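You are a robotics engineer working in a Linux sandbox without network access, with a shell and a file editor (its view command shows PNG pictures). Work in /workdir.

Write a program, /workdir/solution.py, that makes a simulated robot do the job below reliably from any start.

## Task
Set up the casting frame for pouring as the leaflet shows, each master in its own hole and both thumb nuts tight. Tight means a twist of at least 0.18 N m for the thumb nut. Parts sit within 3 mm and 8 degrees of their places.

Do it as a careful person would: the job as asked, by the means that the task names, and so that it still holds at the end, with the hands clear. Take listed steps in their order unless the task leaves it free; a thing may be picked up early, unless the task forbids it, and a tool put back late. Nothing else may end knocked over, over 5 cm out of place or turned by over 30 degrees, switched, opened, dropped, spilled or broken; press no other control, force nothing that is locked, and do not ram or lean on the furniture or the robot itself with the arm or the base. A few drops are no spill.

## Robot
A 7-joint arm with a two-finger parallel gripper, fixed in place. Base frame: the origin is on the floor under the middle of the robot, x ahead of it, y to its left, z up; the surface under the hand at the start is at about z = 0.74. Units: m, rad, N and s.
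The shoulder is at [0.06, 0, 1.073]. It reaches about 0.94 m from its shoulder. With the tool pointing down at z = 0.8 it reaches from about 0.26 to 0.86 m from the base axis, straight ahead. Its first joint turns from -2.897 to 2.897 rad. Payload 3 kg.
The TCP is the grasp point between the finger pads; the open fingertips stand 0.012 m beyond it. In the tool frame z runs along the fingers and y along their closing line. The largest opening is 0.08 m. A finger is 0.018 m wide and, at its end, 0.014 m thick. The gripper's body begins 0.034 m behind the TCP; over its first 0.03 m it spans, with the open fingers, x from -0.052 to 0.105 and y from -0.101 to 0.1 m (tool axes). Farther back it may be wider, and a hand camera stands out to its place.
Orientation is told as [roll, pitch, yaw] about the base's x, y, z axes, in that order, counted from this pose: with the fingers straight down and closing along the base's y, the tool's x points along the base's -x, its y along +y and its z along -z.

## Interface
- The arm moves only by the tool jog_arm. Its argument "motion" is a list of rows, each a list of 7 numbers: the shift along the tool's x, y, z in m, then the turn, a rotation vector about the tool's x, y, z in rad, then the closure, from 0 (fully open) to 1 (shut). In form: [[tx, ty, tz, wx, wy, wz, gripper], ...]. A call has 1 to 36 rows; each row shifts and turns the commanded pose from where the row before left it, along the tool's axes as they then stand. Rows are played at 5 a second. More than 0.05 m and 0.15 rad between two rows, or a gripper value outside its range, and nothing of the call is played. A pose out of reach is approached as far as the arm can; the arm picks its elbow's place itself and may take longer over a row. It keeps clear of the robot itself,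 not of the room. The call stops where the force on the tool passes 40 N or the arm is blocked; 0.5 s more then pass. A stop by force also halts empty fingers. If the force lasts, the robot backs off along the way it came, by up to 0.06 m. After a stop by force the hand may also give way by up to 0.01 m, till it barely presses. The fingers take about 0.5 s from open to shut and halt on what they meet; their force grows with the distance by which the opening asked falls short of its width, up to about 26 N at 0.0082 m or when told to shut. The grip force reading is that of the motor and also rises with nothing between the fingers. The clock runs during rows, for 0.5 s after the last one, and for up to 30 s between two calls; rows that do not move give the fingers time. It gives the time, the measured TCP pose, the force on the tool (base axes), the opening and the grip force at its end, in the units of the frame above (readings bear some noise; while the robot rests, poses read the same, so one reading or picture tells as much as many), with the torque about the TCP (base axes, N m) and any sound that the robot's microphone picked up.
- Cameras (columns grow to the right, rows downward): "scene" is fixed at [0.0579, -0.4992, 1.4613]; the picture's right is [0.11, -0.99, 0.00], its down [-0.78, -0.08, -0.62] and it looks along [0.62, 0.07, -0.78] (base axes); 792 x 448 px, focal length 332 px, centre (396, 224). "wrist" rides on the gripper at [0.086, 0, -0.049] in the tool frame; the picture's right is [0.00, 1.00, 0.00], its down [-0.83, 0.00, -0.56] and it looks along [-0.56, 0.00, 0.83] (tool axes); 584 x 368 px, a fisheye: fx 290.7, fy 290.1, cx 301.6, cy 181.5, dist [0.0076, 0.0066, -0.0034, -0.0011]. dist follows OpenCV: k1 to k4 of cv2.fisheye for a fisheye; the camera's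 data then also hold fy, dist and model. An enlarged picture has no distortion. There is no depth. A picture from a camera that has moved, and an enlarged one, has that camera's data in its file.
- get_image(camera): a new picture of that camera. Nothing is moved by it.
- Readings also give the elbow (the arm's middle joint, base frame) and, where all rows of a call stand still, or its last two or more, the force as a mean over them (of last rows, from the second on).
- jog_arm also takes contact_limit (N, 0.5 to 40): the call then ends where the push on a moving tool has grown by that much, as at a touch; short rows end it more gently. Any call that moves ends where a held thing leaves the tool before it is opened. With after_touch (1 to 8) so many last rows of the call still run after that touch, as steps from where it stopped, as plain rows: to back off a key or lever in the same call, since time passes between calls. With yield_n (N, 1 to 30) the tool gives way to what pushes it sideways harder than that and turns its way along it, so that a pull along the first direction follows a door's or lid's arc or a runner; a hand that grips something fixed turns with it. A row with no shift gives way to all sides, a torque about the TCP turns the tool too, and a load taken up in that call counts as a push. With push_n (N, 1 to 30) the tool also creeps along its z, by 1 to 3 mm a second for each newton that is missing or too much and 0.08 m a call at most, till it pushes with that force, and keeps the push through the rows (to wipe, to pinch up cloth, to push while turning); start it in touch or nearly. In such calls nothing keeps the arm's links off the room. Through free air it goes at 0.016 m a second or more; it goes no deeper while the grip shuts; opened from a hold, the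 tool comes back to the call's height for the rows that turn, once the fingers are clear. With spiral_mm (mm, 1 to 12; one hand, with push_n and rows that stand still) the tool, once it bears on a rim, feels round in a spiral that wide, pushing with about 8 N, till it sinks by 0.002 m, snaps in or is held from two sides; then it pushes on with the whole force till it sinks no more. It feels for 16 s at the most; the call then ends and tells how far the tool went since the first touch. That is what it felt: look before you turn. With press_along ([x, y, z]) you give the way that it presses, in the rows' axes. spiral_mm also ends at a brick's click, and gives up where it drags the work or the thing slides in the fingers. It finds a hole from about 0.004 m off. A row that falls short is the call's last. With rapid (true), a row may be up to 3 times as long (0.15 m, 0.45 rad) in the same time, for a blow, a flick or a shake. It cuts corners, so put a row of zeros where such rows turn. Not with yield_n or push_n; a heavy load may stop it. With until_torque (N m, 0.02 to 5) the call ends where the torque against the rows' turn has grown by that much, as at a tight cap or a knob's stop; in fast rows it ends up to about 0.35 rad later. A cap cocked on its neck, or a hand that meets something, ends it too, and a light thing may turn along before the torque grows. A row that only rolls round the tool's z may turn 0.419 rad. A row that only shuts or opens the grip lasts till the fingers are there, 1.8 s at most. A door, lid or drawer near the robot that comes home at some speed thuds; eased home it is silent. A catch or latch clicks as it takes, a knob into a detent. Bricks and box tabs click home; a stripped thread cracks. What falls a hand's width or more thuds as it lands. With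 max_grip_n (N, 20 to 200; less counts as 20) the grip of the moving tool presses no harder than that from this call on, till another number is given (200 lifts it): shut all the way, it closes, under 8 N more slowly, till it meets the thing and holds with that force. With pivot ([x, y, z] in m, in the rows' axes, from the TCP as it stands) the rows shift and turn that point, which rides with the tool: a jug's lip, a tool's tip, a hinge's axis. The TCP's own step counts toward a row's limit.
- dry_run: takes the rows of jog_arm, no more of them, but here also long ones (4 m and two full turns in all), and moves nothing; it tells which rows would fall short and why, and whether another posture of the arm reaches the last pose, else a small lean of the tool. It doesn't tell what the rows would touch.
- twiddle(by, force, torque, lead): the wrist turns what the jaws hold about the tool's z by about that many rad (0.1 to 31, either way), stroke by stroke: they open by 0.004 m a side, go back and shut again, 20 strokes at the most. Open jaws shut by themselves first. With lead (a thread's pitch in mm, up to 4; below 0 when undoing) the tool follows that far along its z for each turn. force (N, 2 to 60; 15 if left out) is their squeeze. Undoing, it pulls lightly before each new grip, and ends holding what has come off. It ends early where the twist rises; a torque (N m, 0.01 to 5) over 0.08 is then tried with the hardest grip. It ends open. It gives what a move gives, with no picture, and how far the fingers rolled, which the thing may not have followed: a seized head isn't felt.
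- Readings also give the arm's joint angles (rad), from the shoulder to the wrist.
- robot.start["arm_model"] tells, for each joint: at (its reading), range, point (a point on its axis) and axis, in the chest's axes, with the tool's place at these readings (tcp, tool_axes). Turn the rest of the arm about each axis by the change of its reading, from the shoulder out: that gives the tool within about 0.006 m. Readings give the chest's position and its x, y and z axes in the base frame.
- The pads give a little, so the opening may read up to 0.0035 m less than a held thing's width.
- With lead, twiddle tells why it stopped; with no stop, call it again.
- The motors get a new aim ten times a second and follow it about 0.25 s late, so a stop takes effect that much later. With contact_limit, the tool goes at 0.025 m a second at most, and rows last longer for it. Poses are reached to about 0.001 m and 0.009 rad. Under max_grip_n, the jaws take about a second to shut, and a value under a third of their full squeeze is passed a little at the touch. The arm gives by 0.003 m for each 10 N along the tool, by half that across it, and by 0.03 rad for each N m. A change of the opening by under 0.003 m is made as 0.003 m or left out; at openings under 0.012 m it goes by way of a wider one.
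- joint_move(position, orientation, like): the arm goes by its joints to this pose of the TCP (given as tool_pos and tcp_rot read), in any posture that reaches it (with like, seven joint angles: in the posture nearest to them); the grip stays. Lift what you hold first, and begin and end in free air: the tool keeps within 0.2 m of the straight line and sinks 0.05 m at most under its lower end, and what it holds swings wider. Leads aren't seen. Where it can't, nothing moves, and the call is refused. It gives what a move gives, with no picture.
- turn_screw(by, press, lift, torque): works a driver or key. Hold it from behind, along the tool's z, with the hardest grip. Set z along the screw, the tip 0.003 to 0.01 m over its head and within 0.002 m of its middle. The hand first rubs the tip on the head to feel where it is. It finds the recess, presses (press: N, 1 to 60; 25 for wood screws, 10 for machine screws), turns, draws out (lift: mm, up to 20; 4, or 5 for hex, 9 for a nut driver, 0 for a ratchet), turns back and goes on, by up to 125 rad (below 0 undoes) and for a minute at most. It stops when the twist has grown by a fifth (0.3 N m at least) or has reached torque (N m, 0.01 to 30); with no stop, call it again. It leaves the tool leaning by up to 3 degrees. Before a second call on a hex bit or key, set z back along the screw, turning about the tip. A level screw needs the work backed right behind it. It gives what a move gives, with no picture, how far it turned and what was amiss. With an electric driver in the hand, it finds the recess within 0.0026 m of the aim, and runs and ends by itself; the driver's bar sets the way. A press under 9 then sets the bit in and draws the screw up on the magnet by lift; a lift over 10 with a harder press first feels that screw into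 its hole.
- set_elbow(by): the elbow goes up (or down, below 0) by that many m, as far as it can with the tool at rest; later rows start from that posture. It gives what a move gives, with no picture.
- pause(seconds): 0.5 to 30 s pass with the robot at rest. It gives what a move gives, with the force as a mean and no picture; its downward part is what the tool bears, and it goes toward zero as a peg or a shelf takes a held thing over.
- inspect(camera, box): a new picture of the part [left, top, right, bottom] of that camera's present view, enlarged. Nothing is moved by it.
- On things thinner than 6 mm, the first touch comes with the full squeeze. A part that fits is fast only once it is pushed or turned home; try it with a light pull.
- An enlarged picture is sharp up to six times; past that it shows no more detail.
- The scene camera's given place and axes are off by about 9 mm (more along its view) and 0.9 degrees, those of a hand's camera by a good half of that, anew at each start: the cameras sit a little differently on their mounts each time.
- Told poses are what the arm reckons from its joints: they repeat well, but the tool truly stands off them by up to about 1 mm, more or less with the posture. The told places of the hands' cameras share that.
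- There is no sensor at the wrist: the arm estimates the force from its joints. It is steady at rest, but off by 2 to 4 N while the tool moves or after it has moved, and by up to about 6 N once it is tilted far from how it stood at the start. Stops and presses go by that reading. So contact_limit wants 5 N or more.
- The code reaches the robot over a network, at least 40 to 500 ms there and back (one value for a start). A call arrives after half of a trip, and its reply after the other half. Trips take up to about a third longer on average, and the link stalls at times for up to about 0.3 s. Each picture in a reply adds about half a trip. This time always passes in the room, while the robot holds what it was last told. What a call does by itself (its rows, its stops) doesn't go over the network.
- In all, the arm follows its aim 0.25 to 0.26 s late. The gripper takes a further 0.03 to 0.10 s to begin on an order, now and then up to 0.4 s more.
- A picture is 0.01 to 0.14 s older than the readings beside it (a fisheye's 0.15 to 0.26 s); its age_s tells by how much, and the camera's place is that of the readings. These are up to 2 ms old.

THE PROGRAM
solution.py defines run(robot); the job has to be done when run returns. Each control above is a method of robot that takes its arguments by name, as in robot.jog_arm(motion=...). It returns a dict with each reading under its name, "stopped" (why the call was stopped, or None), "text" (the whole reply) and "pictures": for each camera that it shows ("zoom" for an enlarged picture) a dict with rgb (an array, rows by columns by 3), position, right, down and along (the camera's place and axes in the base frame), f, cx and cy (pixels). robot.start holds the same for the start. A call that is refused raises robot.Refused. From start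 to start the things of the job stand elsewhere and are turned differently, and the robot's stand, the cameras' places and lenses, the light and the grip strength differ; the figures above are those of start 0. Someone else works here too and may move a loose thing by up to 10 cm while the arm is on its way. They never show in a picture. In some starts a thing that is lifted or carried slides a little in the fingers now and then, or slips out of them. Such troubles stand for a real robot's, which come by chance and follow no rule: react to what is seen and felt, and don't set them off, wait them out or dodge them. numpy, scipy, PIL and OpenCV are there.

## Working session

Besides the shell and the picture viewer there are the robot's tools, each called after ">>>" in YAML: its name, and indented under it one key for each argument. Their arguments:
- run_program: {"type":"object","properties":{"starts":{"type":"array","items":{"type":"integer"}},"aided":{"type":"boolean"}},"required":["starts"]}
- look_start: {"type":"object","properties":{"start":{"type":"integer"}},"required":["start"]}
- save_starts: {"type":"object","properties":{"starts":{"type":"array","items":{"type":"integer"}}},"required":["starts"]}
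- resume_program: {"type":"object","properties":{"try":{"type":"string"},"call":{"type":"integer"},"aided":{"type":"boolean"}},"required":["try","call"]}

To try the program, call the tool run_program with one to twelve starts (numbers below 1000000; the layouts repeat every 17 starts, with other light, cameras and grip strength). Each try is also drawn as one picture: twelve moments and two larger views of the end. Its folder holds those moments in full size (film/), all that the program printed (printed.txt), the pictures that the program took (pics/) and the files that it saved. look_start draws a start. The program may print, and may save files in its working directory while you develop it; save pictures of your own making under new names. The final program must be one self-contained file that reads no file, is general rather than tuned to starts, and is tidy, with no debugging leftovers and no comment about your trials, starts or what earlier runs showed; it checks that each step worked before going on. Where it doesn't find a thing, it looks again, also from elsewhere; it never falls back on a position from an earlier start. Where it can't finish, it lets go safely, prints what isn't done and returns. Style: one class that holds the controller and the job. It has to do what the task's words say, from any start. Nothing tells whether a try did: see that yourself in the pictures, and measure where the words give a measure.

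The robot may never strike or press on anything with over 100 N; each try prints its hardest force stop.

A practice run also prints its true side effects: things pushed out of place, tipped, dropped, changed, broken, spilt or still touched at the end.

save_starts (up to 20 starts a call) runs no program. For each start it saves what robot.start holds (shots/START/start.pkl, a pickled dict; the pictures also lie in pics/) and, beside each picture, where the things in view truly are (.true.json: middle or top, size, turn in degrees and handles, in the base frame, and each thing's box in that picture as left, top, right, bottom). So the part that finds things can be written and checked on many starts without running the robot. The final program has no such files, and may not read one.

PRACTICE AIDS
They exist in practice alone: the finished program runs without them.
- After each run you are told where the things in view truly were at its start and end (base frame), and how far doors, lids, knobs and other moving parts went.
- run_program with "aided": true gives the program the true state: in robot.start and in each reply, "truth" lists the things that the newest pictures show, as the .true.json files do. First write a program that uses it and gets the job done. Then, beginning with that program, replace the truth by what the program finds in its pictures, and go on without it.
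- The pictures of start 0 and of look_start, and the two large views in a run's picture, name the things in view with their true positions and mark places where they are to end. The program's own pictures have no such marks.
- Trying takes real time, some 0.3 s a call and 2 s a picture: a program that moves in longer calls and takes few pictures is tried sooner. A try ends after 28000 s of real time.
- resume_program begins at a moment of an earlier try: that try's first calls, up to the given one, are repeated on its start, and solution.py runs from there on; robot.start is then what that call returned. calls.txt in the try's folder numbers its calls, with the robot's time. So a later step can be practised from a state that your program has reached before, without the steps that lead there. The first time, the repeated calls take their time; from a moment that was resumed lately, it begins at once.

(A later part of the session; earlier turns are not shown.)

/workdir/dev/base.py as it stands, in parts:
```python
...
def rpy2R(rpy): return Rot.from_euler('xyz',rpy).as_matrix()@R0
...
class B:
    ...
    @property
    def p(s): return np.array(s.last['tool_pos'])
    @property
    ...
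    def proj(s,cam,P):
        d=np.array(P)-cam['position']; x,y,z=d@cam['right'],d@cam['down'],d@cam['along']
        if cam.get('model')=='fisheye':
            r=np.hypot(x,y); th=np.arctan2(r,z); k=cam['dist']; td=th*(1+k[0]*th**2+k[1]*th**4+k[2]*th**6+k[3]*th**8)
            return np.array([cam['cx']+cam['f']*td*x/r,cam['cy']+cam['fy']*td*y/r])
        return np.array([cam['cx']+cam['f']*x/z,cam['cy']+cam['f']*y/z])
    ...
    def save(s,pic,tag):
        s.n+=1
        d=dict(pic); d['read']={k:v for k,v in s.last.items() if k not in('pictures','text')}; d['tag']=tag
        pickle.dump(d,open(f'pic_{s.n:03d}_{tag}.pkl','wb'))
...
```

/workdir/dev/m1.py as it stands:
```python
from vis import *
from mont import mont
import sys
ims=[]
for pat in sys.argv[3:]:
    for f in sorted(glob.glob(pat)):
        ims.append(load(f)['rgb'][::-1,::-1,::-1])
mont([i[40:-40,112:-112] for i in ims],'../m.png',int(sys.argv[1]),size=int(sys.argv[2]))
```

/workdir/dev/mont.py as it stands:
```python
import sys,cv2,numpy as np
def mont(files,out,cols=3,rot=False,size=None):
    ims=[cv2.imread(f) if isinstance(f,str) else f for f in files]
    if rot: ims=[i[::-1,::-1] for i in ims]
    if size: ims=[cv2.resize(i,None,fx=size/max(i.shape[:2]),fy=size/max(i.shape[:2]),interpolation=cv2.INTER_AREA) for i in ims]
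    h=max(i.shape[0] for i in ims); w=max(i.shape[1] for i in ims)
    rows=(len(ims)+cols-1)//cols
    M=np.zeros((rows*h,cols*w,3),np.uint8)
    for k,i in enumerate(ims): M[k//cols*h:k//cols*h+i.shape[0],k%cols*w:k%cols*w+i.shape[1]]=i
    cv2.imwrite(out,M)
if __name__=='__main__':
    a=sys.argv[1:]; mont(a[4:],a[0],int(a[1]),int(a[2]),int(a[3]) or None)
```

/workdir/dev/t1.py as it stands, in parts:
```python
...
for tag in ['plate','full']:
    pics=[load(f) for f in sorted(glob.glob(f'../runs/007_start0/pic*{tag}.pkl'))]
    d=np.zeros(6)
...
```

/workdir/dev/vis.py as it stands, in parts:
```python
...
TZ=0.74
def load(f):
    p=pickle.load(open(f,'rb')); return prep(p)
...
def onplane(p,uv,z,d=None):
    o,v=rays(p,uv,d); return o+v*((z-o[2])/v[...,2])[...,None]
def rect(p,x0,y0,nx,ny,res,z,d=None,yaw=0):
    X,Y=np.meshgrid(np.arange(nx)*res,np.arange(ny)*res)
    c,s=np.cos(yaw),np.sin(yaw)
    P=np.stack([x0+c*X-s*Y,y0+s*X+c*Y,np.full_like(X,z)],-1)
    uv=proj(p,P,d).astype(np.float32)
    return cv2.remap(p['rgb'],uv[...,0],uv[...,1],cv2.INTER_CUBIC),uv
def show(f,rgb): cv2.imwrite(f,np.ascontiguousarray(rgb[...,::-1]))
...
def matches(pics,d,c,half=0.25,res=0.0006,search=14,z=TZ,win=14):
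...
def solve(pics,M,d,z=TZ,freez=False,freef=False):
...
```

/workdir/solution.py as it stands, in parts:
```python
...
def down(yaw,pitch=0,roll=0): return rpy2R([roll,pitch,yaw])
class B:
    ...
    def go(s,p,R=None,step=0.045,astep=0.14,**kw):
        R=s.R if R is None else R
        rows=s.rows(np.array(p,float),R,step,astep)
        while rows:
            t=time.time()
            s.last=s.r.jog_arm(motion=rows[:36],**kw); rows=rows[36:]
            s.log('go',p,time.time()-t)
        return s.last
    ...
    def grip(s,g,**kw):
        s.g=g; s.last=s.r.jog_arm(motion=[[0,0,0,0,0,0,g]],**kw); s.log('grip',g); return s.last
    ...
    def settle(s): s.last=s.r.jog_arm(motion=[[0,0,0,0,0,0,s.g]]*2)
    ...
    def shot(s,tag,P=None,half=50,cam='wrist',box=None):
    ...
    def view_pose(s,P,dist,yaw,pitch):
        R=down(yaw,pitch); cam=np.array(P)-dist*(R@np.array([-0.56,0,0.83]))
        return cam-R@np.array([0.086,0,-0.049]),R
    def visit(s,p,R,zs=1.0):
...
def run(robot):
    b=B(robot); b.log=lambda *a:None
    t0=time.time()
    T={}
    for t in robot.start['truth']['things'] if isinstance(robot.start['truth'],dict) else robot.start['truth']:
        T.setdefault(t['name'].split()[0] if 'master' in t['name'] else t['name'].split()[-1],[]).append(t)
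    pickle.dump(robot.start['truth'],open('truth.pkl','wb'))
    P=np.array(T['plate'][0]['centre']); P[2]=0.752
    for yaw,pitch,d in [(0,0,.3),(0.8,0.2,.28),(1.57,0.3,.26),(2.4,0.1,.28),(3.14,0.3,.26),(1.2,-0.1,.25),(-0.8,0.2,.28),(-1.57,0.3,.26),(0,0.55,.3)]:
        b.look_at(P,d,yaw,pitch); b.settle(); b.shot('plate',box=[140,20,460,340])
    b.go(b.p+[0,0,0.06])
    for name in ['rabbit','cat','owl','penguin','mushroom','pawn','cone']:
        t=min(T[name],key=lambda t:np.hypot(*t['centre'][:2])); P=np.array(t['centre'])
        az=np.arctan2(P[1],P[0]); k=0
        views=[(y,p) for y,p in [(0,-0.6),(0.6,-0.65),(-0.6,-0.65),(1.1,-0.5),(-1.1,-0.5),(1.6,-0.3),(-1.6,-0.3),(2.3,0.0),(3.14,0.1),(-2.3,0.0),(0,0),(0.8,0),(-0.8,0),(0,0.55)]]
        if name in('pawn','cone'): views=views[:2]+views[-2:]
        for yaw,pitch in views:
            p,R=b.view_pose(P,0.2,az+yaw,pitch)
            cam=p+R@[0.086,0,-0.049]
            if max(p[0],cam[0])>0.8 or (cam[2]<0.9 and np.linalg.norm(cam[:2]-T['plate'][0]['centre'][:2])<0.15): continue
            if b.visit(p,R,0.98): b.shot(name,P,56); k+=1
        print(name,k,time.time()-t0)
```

View /workdir/m.png

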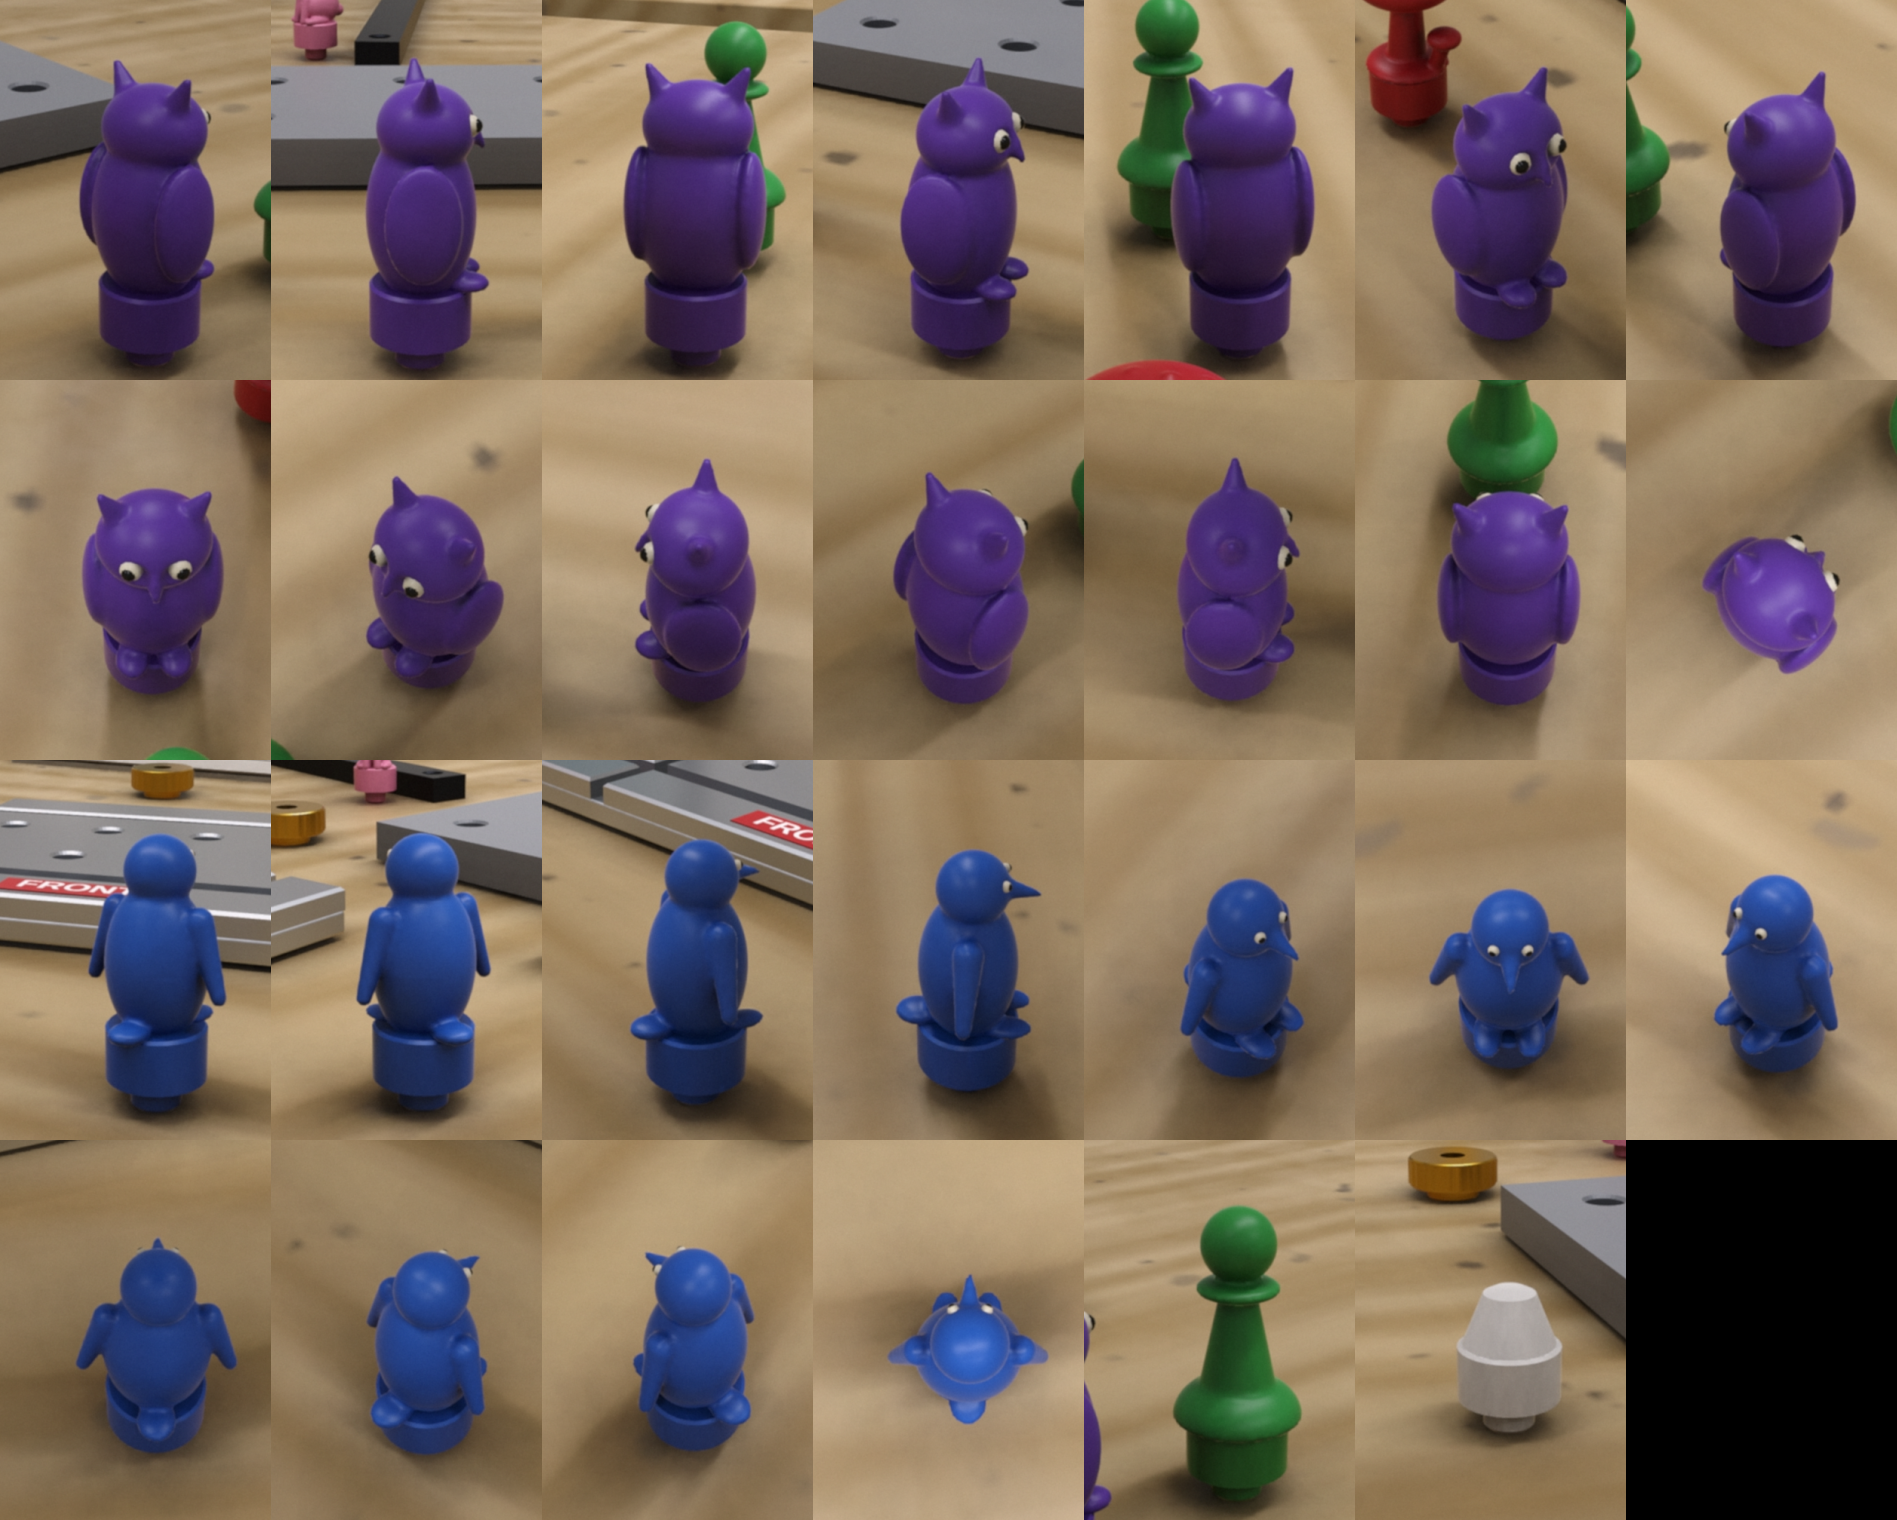

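```bash
cd /workdir/dev; python3 m1.py 8 340 '../runs/008_start12/pic*rabbit.pkl' '../runs/008_start12/pic*cat.pkl' '../runs/008_start12/pic*mushroom.pkl'; cd ..; python3 - <<'EOF'
s=open('solution.py').read()
s=s.replace("['rabbit','cat','owl','penguin','mushroom','pawn','cone']","['rabbit','cat','nut']").replace("in('pawn','cone')","in('nut',)")
s+='''
    pl=T['plate'][0]; a=np.radians(pl['yaw']); ex=np.array([np.cos(a),np.sin(a),0]); ey=np.array([-ex[1],ex[0],0]); C=np.array([*pl['centre'][:2],0.752])
    for u,v,yaw,pitch,half in [(0,0,0,0.59,90),(0.075,0.045,0,0.59,60),(-0.075,-0.045,0,0.59,60),(0.017,-0.02,0,0.59,31),(0.017,-0.02,0,0,31),(0.017,-0.02,1.57,0,31),(0.08,-0.07,0,-0.4,31),(0.122,-0.045,1.57,-0.3,31)]:
        P=C+u*ex+v*ey; p,R=b.view_pose(P,0.22,yaw,pitch)
        if b.visit(p,R,0.98): b.shot('pdet',P,half)
    P=C+0.109*ex+[0,0,0.08]; p,R=b.view_pose(P,0.22,0,-0.5)
    if b.visit(p,R,0.98): b.shot('stud',P,50)
    for name,d in [('wall',0.2),('bar',0.2)]:
        for t in (T[name][:2]):
            a=np.radians(t['yaw']); ex=np.array([np.cos(a),np.sin(a),0])
            for sg in(-1,1):
                P=np.array(t['centre'])+sg*ex*(t['size'][0]/2-0.015)+[0,0,0.01*(name=='wall')]
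                for yaw,pitch in [(0,-0.15),(0,0.55)]:
                    p,R=b.view_pose(P,0.22,yaw,pitch)
                    if b.visit(p,R,0.98): b.shot(name,P,60)
    for yaw,pitch,half in [(0,0.55,140),(0,0,140),(1.57,0,140),(0,0,50),(0,0.55,50)]:
        P=np.array([0.6,-0.36,0.755]); p,R=b.view_pose(P,0.22,yaw,pitch)
        if b.visit(p,R,0.98): b.shot('holder',P,half)
    b.go([0.45,-0.05,1.0],down(0)); 
    for g in(0,0.4,0.7,1):
        b.grip(g); b.settle(); b.shot('fing',box=[150,200,450,368])
'''
open('solution.py','w').write(s)
EOF
```

```text
(no output)
```

View /workdir/m.png

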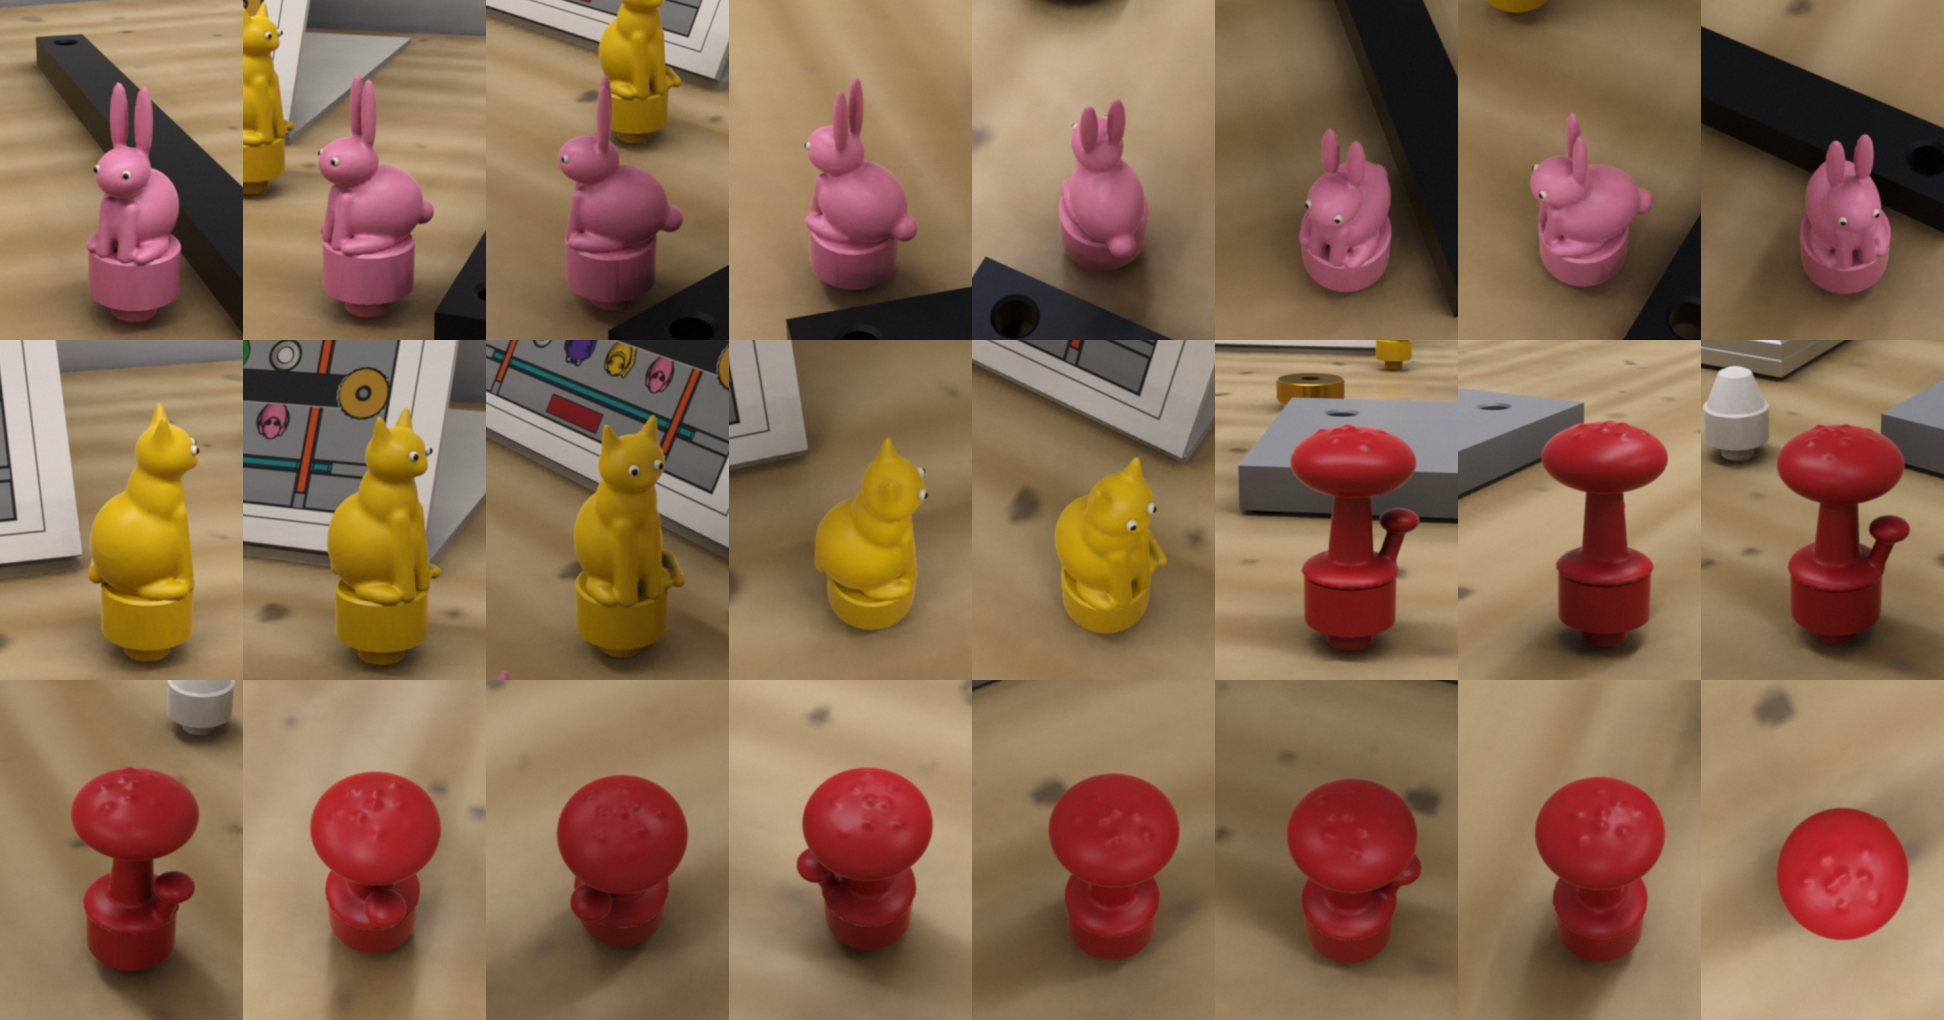

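>>> run_program:
  starts: [0]
  aided: true

```text
start 0: the program ran to its end; ended at 365 s after 291 calls; force stops 0; side effects: none; picture: runs/009_start0/film.png
truly, at the start (base frame, m): casting plate middle [0.638, -0.043, 0.794], turned -88.0 degrees; locating cone middle [0.802, -0.122, 0.754], turned 135.0 degrees; owl master middle [0.618, -0.555, 0.77], turned 51.0 degrees; cat master middle [0.567, -0.214, 0.768], turned -113.0 degrees; rabbit master middle [0.501, -0.138, 0.767], turned 132.0 degrees; penguin master middle [0.784, -0.413, 0.767], turned -34.0 degrees; mushroom master middle [0.739, -0.293, 0.765], turned -140.0 degrees; pawn master middle [0.707, -0.37, 0.769], turned -22.0 degrees; locating cone middle [0.665, -0.511, 0.754], turned 177.0 degrees; long wall middle [0.657, 0.231, 0.782], turned -101.0 degrees; short wall middle [0.563, 0.25, 0.782], turned -101.0 degrees; long wall middle [0.704, 0.221, 0.782], turned -101.0 degrees; short wall middle [0.61, 0.24, 0.782], turned -101.0 degrees; clamp bar middle [0.457, -0.367, 0.746], turned 107.0 degrees; thumb nut middle [0.457, 0.14, 0.747], turned 84.0 degrees; thumb nut middle [0.802, -0.056, 0.747], turned 137.0 degrees
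truly, at the end (base frame, m): casting plate middle [0.638, -0.043, 0.794], turned -88.0 degrees; locating cone middle [0.802, -0.122, 0.754], turned 135.0 degrees; owl master middle [0.618, -0.555, 0.77], turned 51.0 degrees; cat master middle [0.567, -0.214, 0.768], turned -113.0 degrees; rabbit master middle [0.501, -0.138, 0.767], turned 132.0 degrees; penguin master middle [0.784, -0.413, 0.767], turned -34.0 degrees; mushroom master middle [0.739, -0.293, 0.765], turned -140.0 degrees; pawn master middle [0.707, -0.37, 0.769], turned -22.0 degrees; locating cone middle [0.665, -0.511, 0.754], turned 177.0 degrees; long wall middle [0.657, 0.231, 0.782], turned -101.0 degrees; short wall middle [0.563, 0.25, 0.782], turned -101.0 degrees; long wall middle [0.704, 0.221, 0.782], turned -101.0 degrees; short wall middle [0.61, 0.24, 0.782], turned -101.0 degrees; clamp bar middle [0.457, -0.367, 0.746], turned 107.0 degrees; thumb nut middle [0.457, 0.14, 0.747], turned 84.0 degrees; thumb nut middle [0.802, -0.056, 0.747], turned 137.0 degrees
refused it found no way there; nothing moved
rabbit 12 63.8189582824707
cat 12 109.304514169693
nut 2 116.24584627151489
```

```bash
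cd /workdir/dev; ls ../runs/009_start0/*.pkl | xargs -n1 basename | tr '\n' ' '; python3 - <<'EOF'
from vis import *
from mont import mont
F=lambda t:sorted(glob.glob(f'../runs/009_start0/pic*{t}.pkl'))
fs=F('pdet')+F('stud')+F('nut')+F('wall')[:2]+F('wall')[4:5]+F('bar')[:2]+F('holder')[-2:]+F('fing')[1:3]
mont([load(f)['rgb'][::-1,::-1,::-1] for f in fs],'../m.png',5,size=390)
EOF
```

```text
pic_001_plate.pkl pic_002_plate.pkl pic_003_plate.pkl pic_004_plate.pkl pic_005_plate.pkl pic_006_plate.pkl pic_007_plate.pkl pic_008_plate.pkl pic_009_plate.pkl pic_010_rabbit.pkl pic_011_rabbit.pkl pic_012_rabbit.pkl pic_013_rabbit.pkl pic_014_rabbit.pkl pic_015_rabbit.pkl pic_016_rabbit.pkl pic_017_rabbit.pkl pic_018_rabbit.pkl pic_019_rabbit.pkl pic_020_rabbit.pkl pic_021_rabbit.pkl pic_022_cat.pkl pic_023_cat.pkl pic_024_cat.pkl pic_025_cat.pkl pic_026_cat.pkl pic_027_cat.pkl pic_028_cat.pkl pic_029_cat.pkl pic_030_cat.pkl pic_031_cat.pkl pic_032_cat.pkl pic_033_cat.pkl pic_034_nut.pkl pic_035_nut.pkl pic_036_pdet.pkl pic_037_pdet.pkl pic_038_pdet.pkl pic_039_pdet.pkl pic_040_pdet.pkl pic_041_pdet.pkl pic_042_pdet.pkl pic_043_stud.pkl pic_044_wall.pkl pic_045_wall.pkl pic_046_wall.pkl pic_047_wall.pkl pic_048_wall.pkl pic_049_wall.pkl pic_050_wall.pkl pic_051_bar.pkl pic_052_bar.pkl pic_053_bar.pkl pic_054_bar.pkl pic_055_holder.pkl pic_056_holder.pkl pic_057_holder.pkl pic_058_holder.pkl pic_059_holder.pkl pic_060_fing.pkl pic_061_fing.pkl pic_062_fing.pkl pic_063_fing.pkl truth.pkl 
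```

View /workdir/m.png

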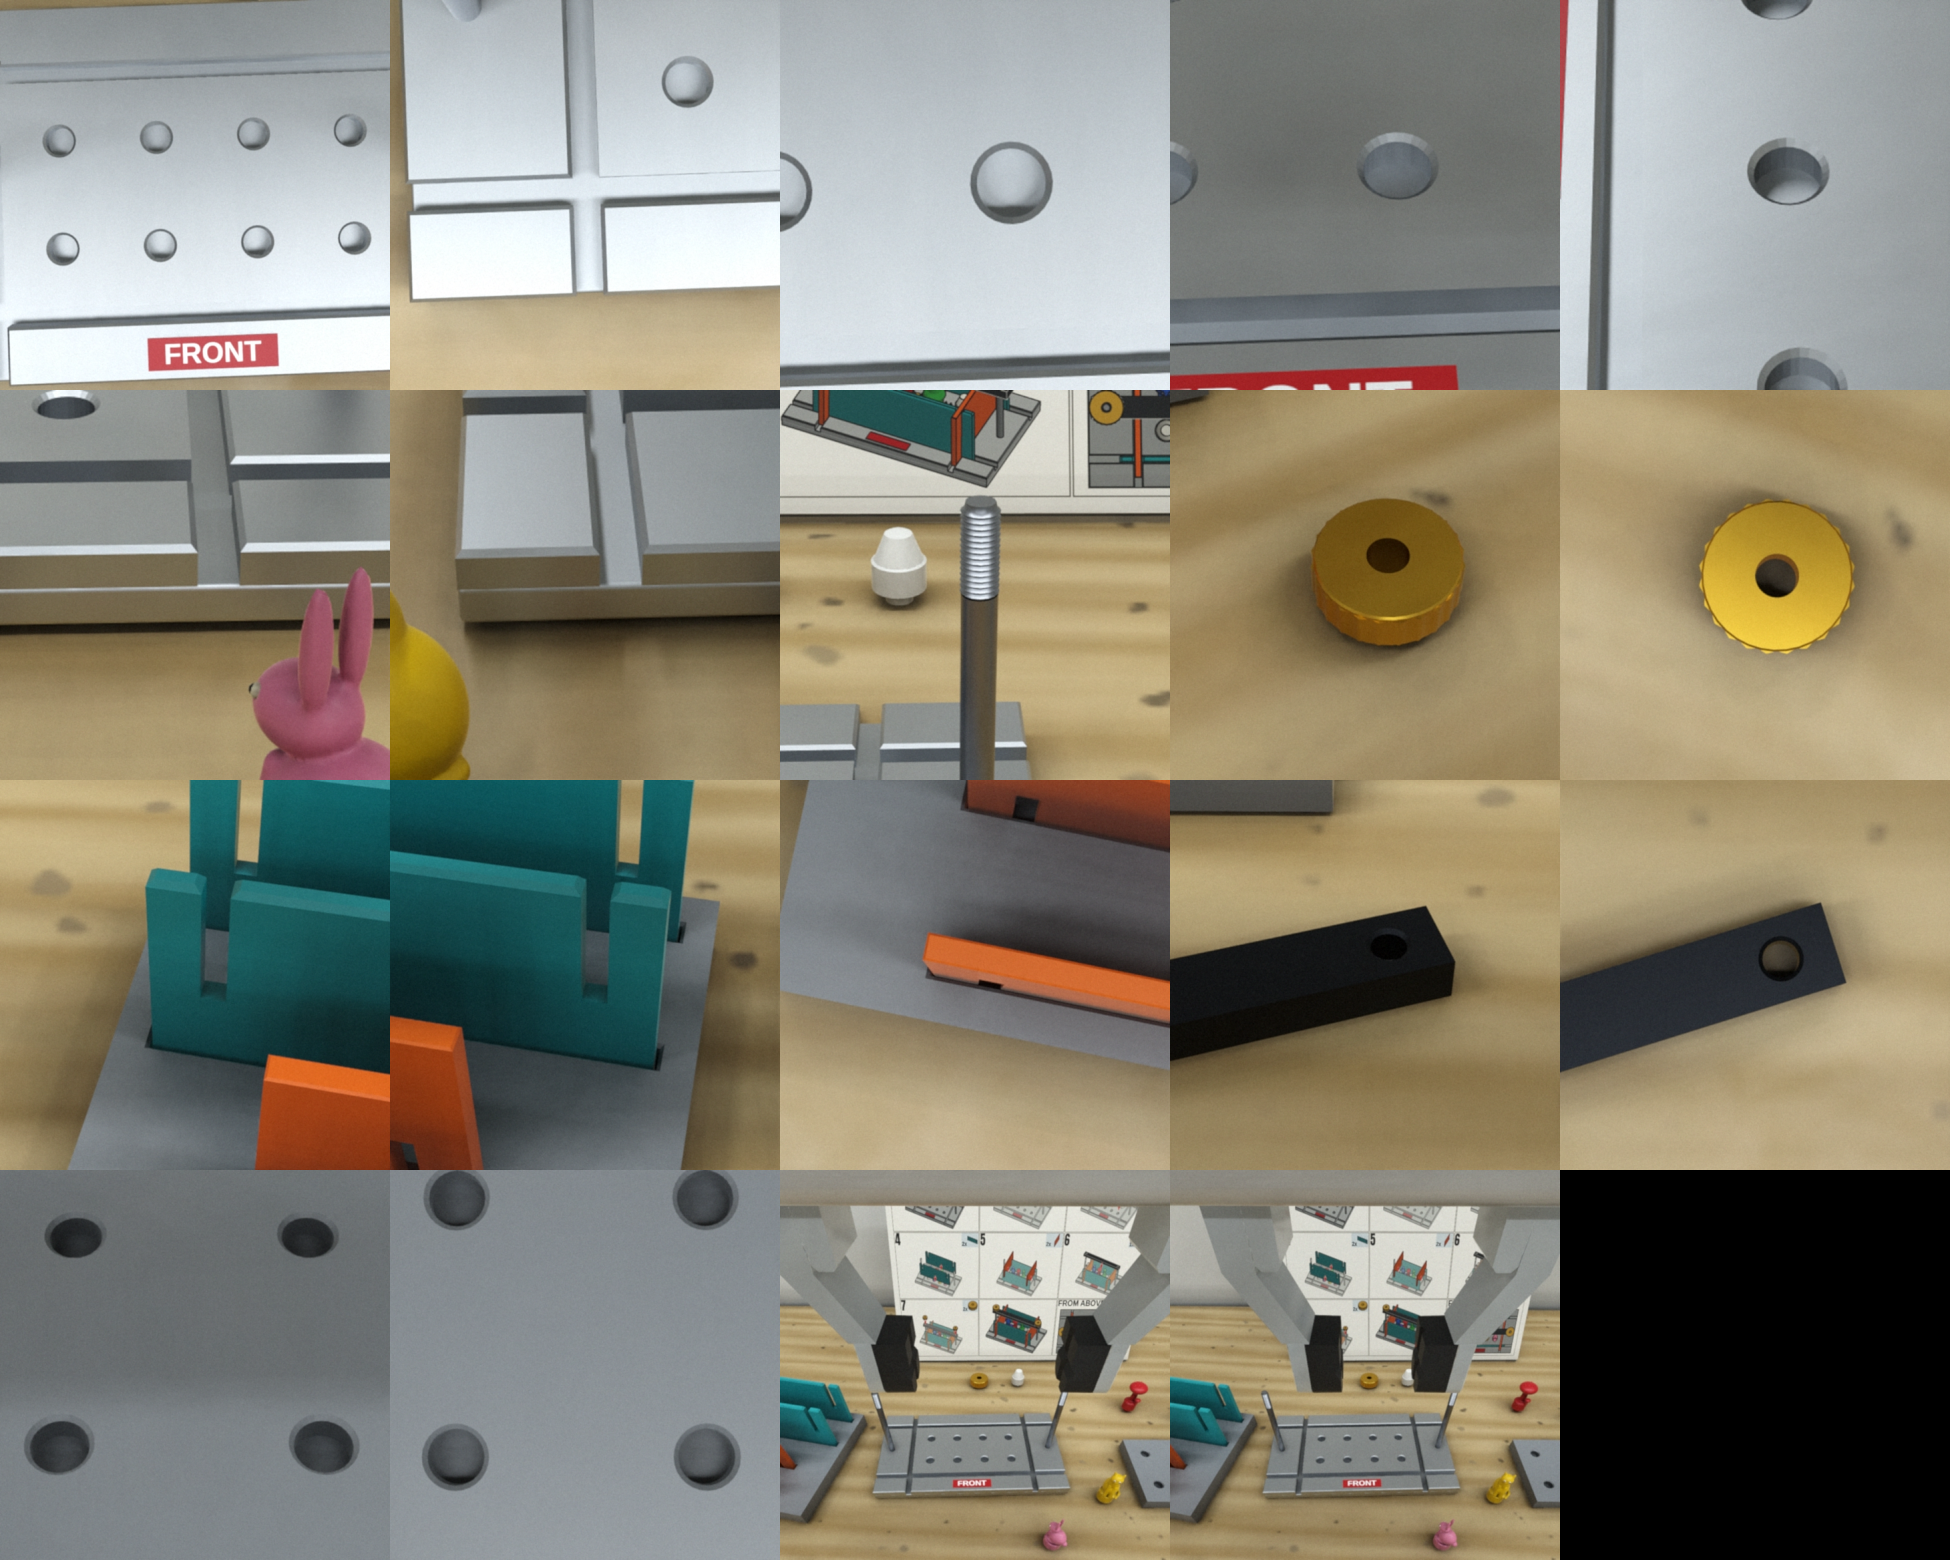

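```bash
cd /workdir/dev; cat > cal.py <<'EOF'
from vis import *
import os
def calib(run,c=None):
    f=f'../runs/{run}/d.npy'
    if os.path.exists(f): return np.load(f)
    pics=[load(f) for f in sorted(glob.glob(f'../runs/{run}/pic*_plate.pkl'))]
    c=onplane(pics[0],np.array([292.,292]),TZ)[:2]
    d=np.zeros(6)
    for it,(res,search) in enumerate([(0.001,20),(0.0006,6),(0.0006,4)]):
        M=matches(pics,d,c,res=res,search=search); x,r=solve(pics,M,d); d=x[:6]
    print(run,np.round(d*1e3,2),len(M),np.median(np.linalg.norm(r,axis=1))*1e3)
    np.save(f,d); return d
def F(run,t): return [load(f) for f in sorted(glob.glob(f'../runs/{run}/pic*_{t}.pkl'))]
EOF
cat > t2.py <<'EOF'
from cal import *
np.set_printoptions(precision=2,suppress=True,linewidth=170)
calib('008_start12'); d=calib('009_start0')
pics=F('009_start0','plate')
# label corners by red mask edges
def label(p):
    f=p['rgb'].astype(float)+1
    m=((f[...,0]>1.7*f[...,1])&(f[...,0]>1.6*f[...,2])).astype(np.uint8)
    m=cv2.morphologyEx(m,cv2.MORPH_CLOSE,np.ones((7,7)))
    cs,_=cv2.findContours(m,cv2.RETR_EXTERNAL,cv2.CHAIN_APPROX_NONE)
    c=min([c for c in cs if len(c)>60],key=lambda c:np.linalg.norm(onplane(p,c[:,0].mean(0),0.754,d)[:2]-[0.58,-0.045]))
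    return c[:,0].astype(float)
L=[label(p) for p in pics]
for z in [0.750,0.751,0.752,0.753,0.754,0.755]:
    R=[cv2.minAreaRect((onplane(p,l,z,d)[:,:2]*1e3).astype(np.float32)) for p,l in zip(pics,L)]
    C=np.array([r[0] for r in R]); print(z,C.mean(0),C.std(0),np.mean([sorted(r[1]) for r in R],0))
pd=F('009_start0','pdet')
yaw=np.radians(-88); c0=np.array([0.638,-0.043]); res=1e-4
out=[]
for p in [pd[0],pd[1]]:
    o=c0+np.array([[np.cos(yaw),-np.sin(yaw)],[np.sin(yaw),np.cos(yaw)]])@[-0.13,-0.08]
    im,uv=rect(p,o[0],o[1],2600,1600,res,0.752,d,yaw); out.append(im.astype(float))
def edges(prof,off,th):
    g=np.gradient(cv2.GaussianBlur(prof[None].astype(np.float32),(0,0),1.5)[0]); a=np.abs(g)
    return [(round((i*res+off)*1e3,1),int(g[i]*10)) for i in range(2,len(g)-2) if a[i]>th and a[i]>=a[i-1] and a[i]>a[i+1]]
g=out[0].mean(2)
for y in [-0.02,0.02]:
    for x in [-0.051,-0.017,0.017,0.051]:
        i,j=int((y+0.08)/res),int((x+0.13)/res)
        print(x,y,edges(g[i-5:i+5,j-90:j+90].mean(0),x-0.009,1),edges(g[i-90:i+90,j-5:j+5].mean(1),y-0.009,1))
for x in(-0.04,0.0,0.04):
    j=int((x+0.13)/res); print('col',x,edges(g[:,j-30:j+30].mean(1),-0.08,0.8))
g=out[1].mean(2)
for y in(-0.06,-0.03,0.03,0.06):
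    i=int((y+0.08)/res); print('row',y,edges(g[i-30:i+30].mean(0),-0.13,0.8))
show('../m.png',np.vstack([cv2.resize(o.astype(np.uint8),None,fx=.5,fy=.5)[::-1] for o in out]))
EOF
python3 t2.py
```

```text
008_start12 [  2.9    3.09 -10.78 -11.19   5.68  -0.41] 948 0.3787678240130286
009_start0 [ 6.1  -2.95 -0.1  -5.96 -2.91  0.38] 914 0.2970312821851977
0.75 [577.79 -44.3 ] [1.99 2.1 ] [11.28 47.9 ]
0.751 [577.93 -44.42] [1.67 1.76] [11.23 47.7 ]
0.752 [578.07 -44.54] [1.35 1.41] [11.19 47.51]
0.753 [578.21 -44.66] [1.03 1.07] [11.14 47.32]
0.754 [578.35 -44.77] [0.71 0.73] [11.1  47.12]
0.755 [578.49 -44.89] [0.4 0.4] [11.05 46.93]
-0.051 -0.02 [(-59.4, -11), (-58.9, 16), (-58.0, 22), (-57.3, 32), (-56.2, 34), (-55.0, 16), (-51.3, -10), (-49.7, -195), (-49.0, 222)] [(-24.6, -134), (-22.9, 92), (-16.4, -108), (-15.3, 131)]
-0.017 -0.02 [(-24.9, -193), (-23.8, 86), (-22.4, 14), (-21.6, 25), (-20.5, 17), (-16.6, -12), (-15.9, -16), (-15.2, -18), (-14.4, -10), (-13.4, -135), (-12.6, 199), (-11.7, -10)] [(-25.8, -181), (-24.6, -51), (-23.0, 93), (-20.9, 13), (-14.8, -163), (-13.9, 166)]
0.017 -0.02 [(11.6, -215), (12.4, 174), (13.5, 15), (18.8, -21), (20.1, -30), (22.2, 16), (22.8, -60), (23.9, 198)] [(-25.9, -201), (-24.4, -65), (-22.6, 89), (-14.5, -177), (-13.6, 178)]
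0.051 -0.02 [(48.1, -233), (48.8, 224), (52.9, -12), (54.2, -26), (55.1, -27), (56.1, -38), (57.5, -19), (58.4, 14)] [(-24.8, -181), (-22.7, 105), (-15.3, -144), (-14.4, 157)]
-0.051 0.02 [(-59.1, 34), (-57.6, 27), (-56.7, 23), (-49.9, -126), (-49.1, 154), (-45.5, 10)] [(15.9, -92), (17.1, 61), (24.0, -55), (25.0, 78)]
-0.017 0.02 [(-25.0, -124), (-23.8, 37), (-22.7, 14), (-21.5, 18), (-20.6, 12), (-17.2, -12), (-15.7, -18), (-13.6, -71), (-12.7, 141)] [(14.7, -132), (15.6, -34), (16.5, 52), (19.5, 15), (23.5, -10), (25.3, -55), (26.6, 62)]
0.017 0.02 [(11.5, -154), (12.3, 127), (18.1, -10), (19.4, -21), (20.6, -26), (22.0, -13), (23.8, 110)] [(14.6, -142), (15.5, -52), (16.8, 68), (18.9, 11), (24.3, -10), (25.5, -48), (26.9, 64)]
0.051 0.02 [(48.1, -165), (48.8, 132), (53.3, -12), (54.4, -16), (55.1, -27), (55.7, -23), (56.3, -18), (56.7, -18), (57.4, -10), (59.0, 29)] [(15.6, -137), (16.7, 67), (18.2, 11), (25.1, -80), (26.2, 80)]
col -0.04 [(-73.0, 324), (-70.3, -35), (-69.6, 208), (-49.5, -202), (-48.3, -12), (-47.0, -35), (-45.9, 118), (42.6, -69), (43.4, 37), (47.5, -25), (48.9, -10), (50.2, 22), (70.2, -54), (70.8, 13), (73.1, -265)]
col 0.0 [(-74.4, 321), (-70.2, -46), (-69.5, 211), (-66.5, -203), (-64.2, 132), (-62.8, -70), (-58.1, 71), (-56.7, -135), (-54.3, 197), (-49.4, -216), (-47.0, -39), (-45.8, 117), (-41.8, 8), (42.7, -77), (43.7, 41), (47.7, -41), (49.1, 28), (50.1, 13), (70.3, -57), (71.0, 23), (71.9, -254)]
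col 0.04 [(-75.9, 302), (-70.1, -17), (-69.4, 221), (-49.3, -225), (-48.1, 20), (-46.8, -52), (-45.6, 119), (42.9, -88), (43.9, 46), (47.8, -13), (49.2, -15), (50.4, 18), (70.6, -304)]
row -0.06 [(-127.0, 315), (-123.4, -9), (-122.7, -9), (-121.8, 273), (-83.5, -240), (-82.5, 141), (-81.5, 29), (-77.3, -21), (-76.0, -169), (-75.0, 245), (-33.2, -560)]
row -0.03 [(-126.0, 272), (-121.9, 224), (-83.6, -222), (-82.5, 123), (-81.5, 21), (-78.6, -8), (-78.1, -15), (-76.0, 80), (-32.1, -500)]
row 0.03 []
row 0.06 []
```

View /workdir/m.png

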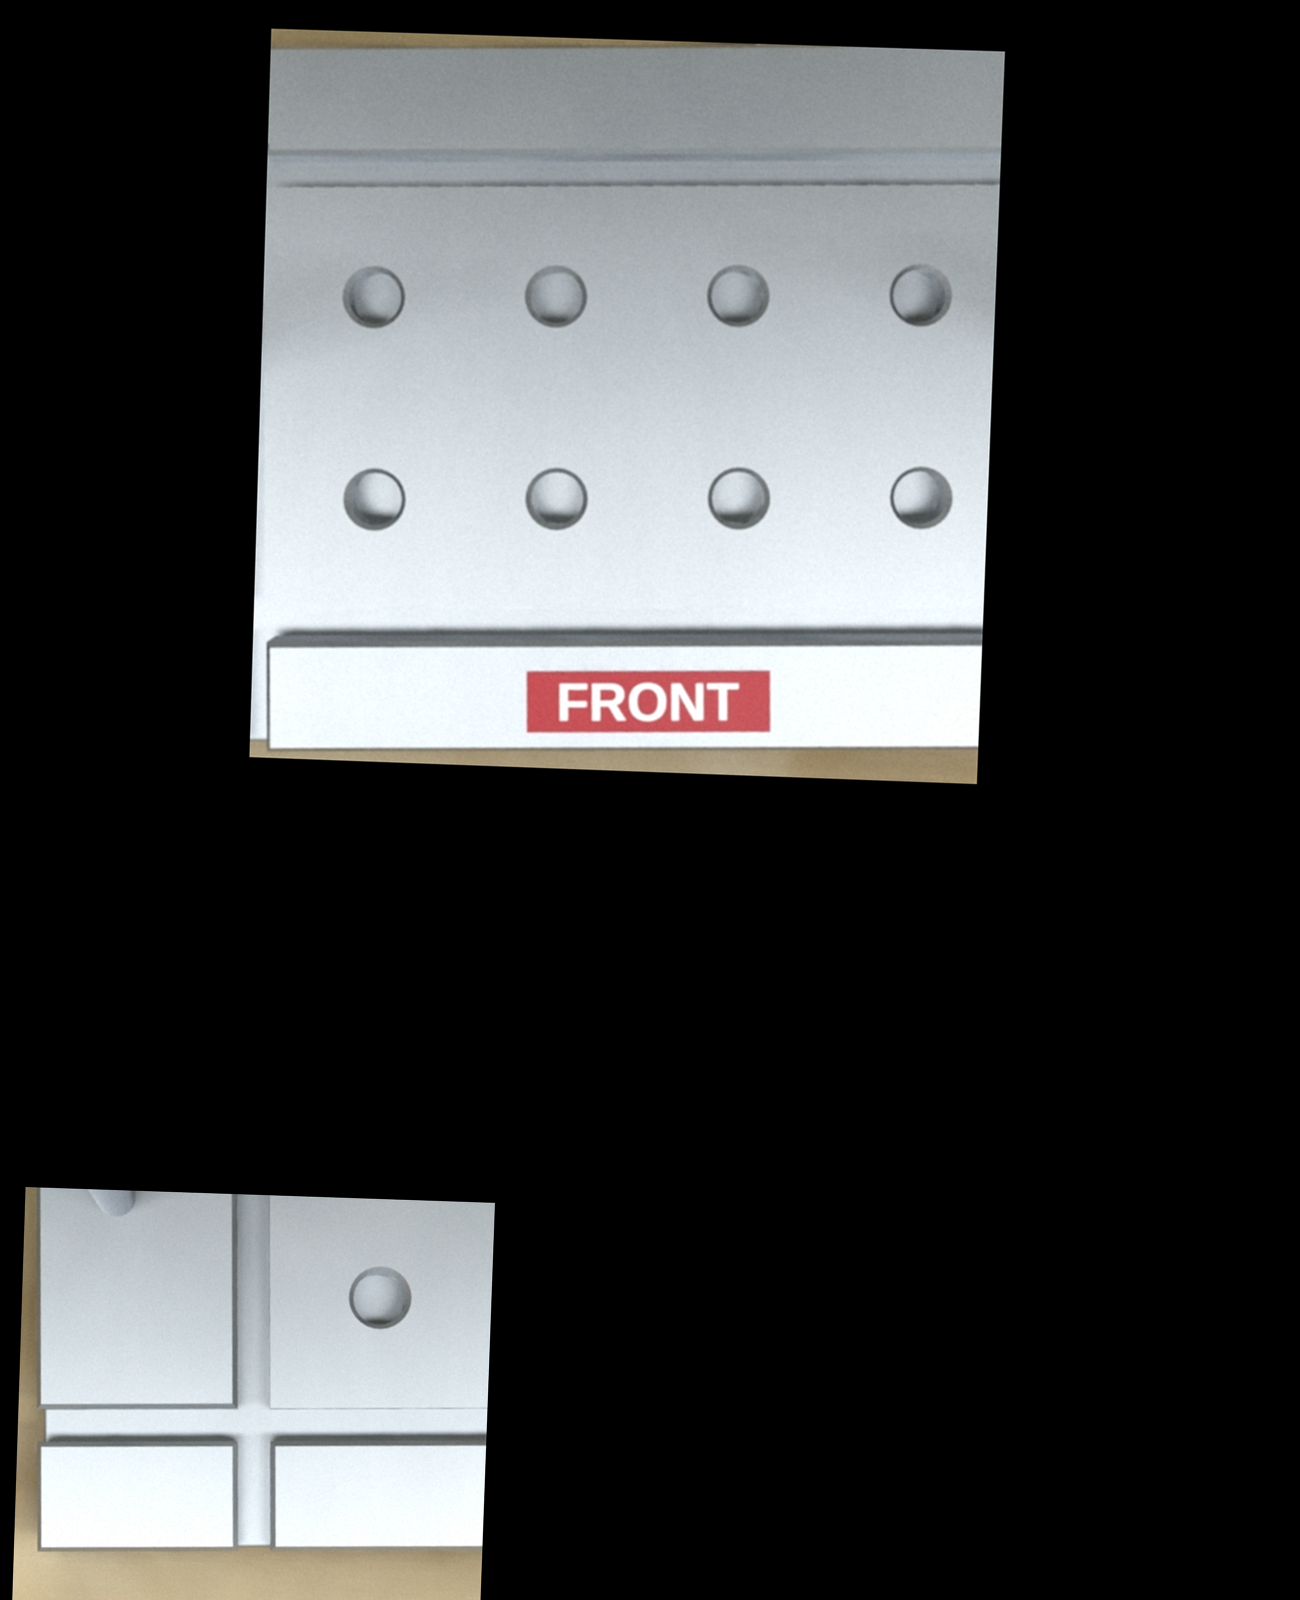

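```bash
cd /workdir/dev; cat > t3.py <<'EOF'
from cal import *
from base import rpy2R
from mont import mont
H=F('007_start0','hand')
def ortho(p,ax,off,shift=(0,0,0)):
    R=rpy2R(p['read']['tcp_rot']); t=np.array(p['read']['tool_pos']); res=0.0003
    a,z=np.meshgrid(np.arange(-0.13,0.13,res),np.arange(-0.2,0.03,res))
    Q=np.stack([a,0*a+off,z] if ax==0 else [0*a+off,a,z],-1)+shift
    uv=proj(p,Q@R.T+t).astype(np.float32); im=cv2.remap(p['rgb'],uv[...,0],uv[...,1],cv2.INTER_CUBIC).copy()
    for k in range(-12,13,2):
        x=int((k/100+0.13)/res); cv2.line(im,(x,0),(x,im.shape[0]),(0,255,0) if k==0 else (0,120,255),1); cv2.putText(im,str(k),(x,12),0,0.4,(255,0,0))
    for k in range(-20,3,2):
        y=int((k/100+0.2)/res); cv2.line(im,(0,y),(im.shape[1],y),(0,255,0) if k==0 else (0,120,255),1); cv2.putText(im,str(k),(0,y),0,0.4,(255,0,0))
    return im[...,::-1]
mont([ortho(H[6],1,0),ortho(H[7],0,0)],'../m.png',2)
EOF
python3 t3.py
```

```text
(no output)
```

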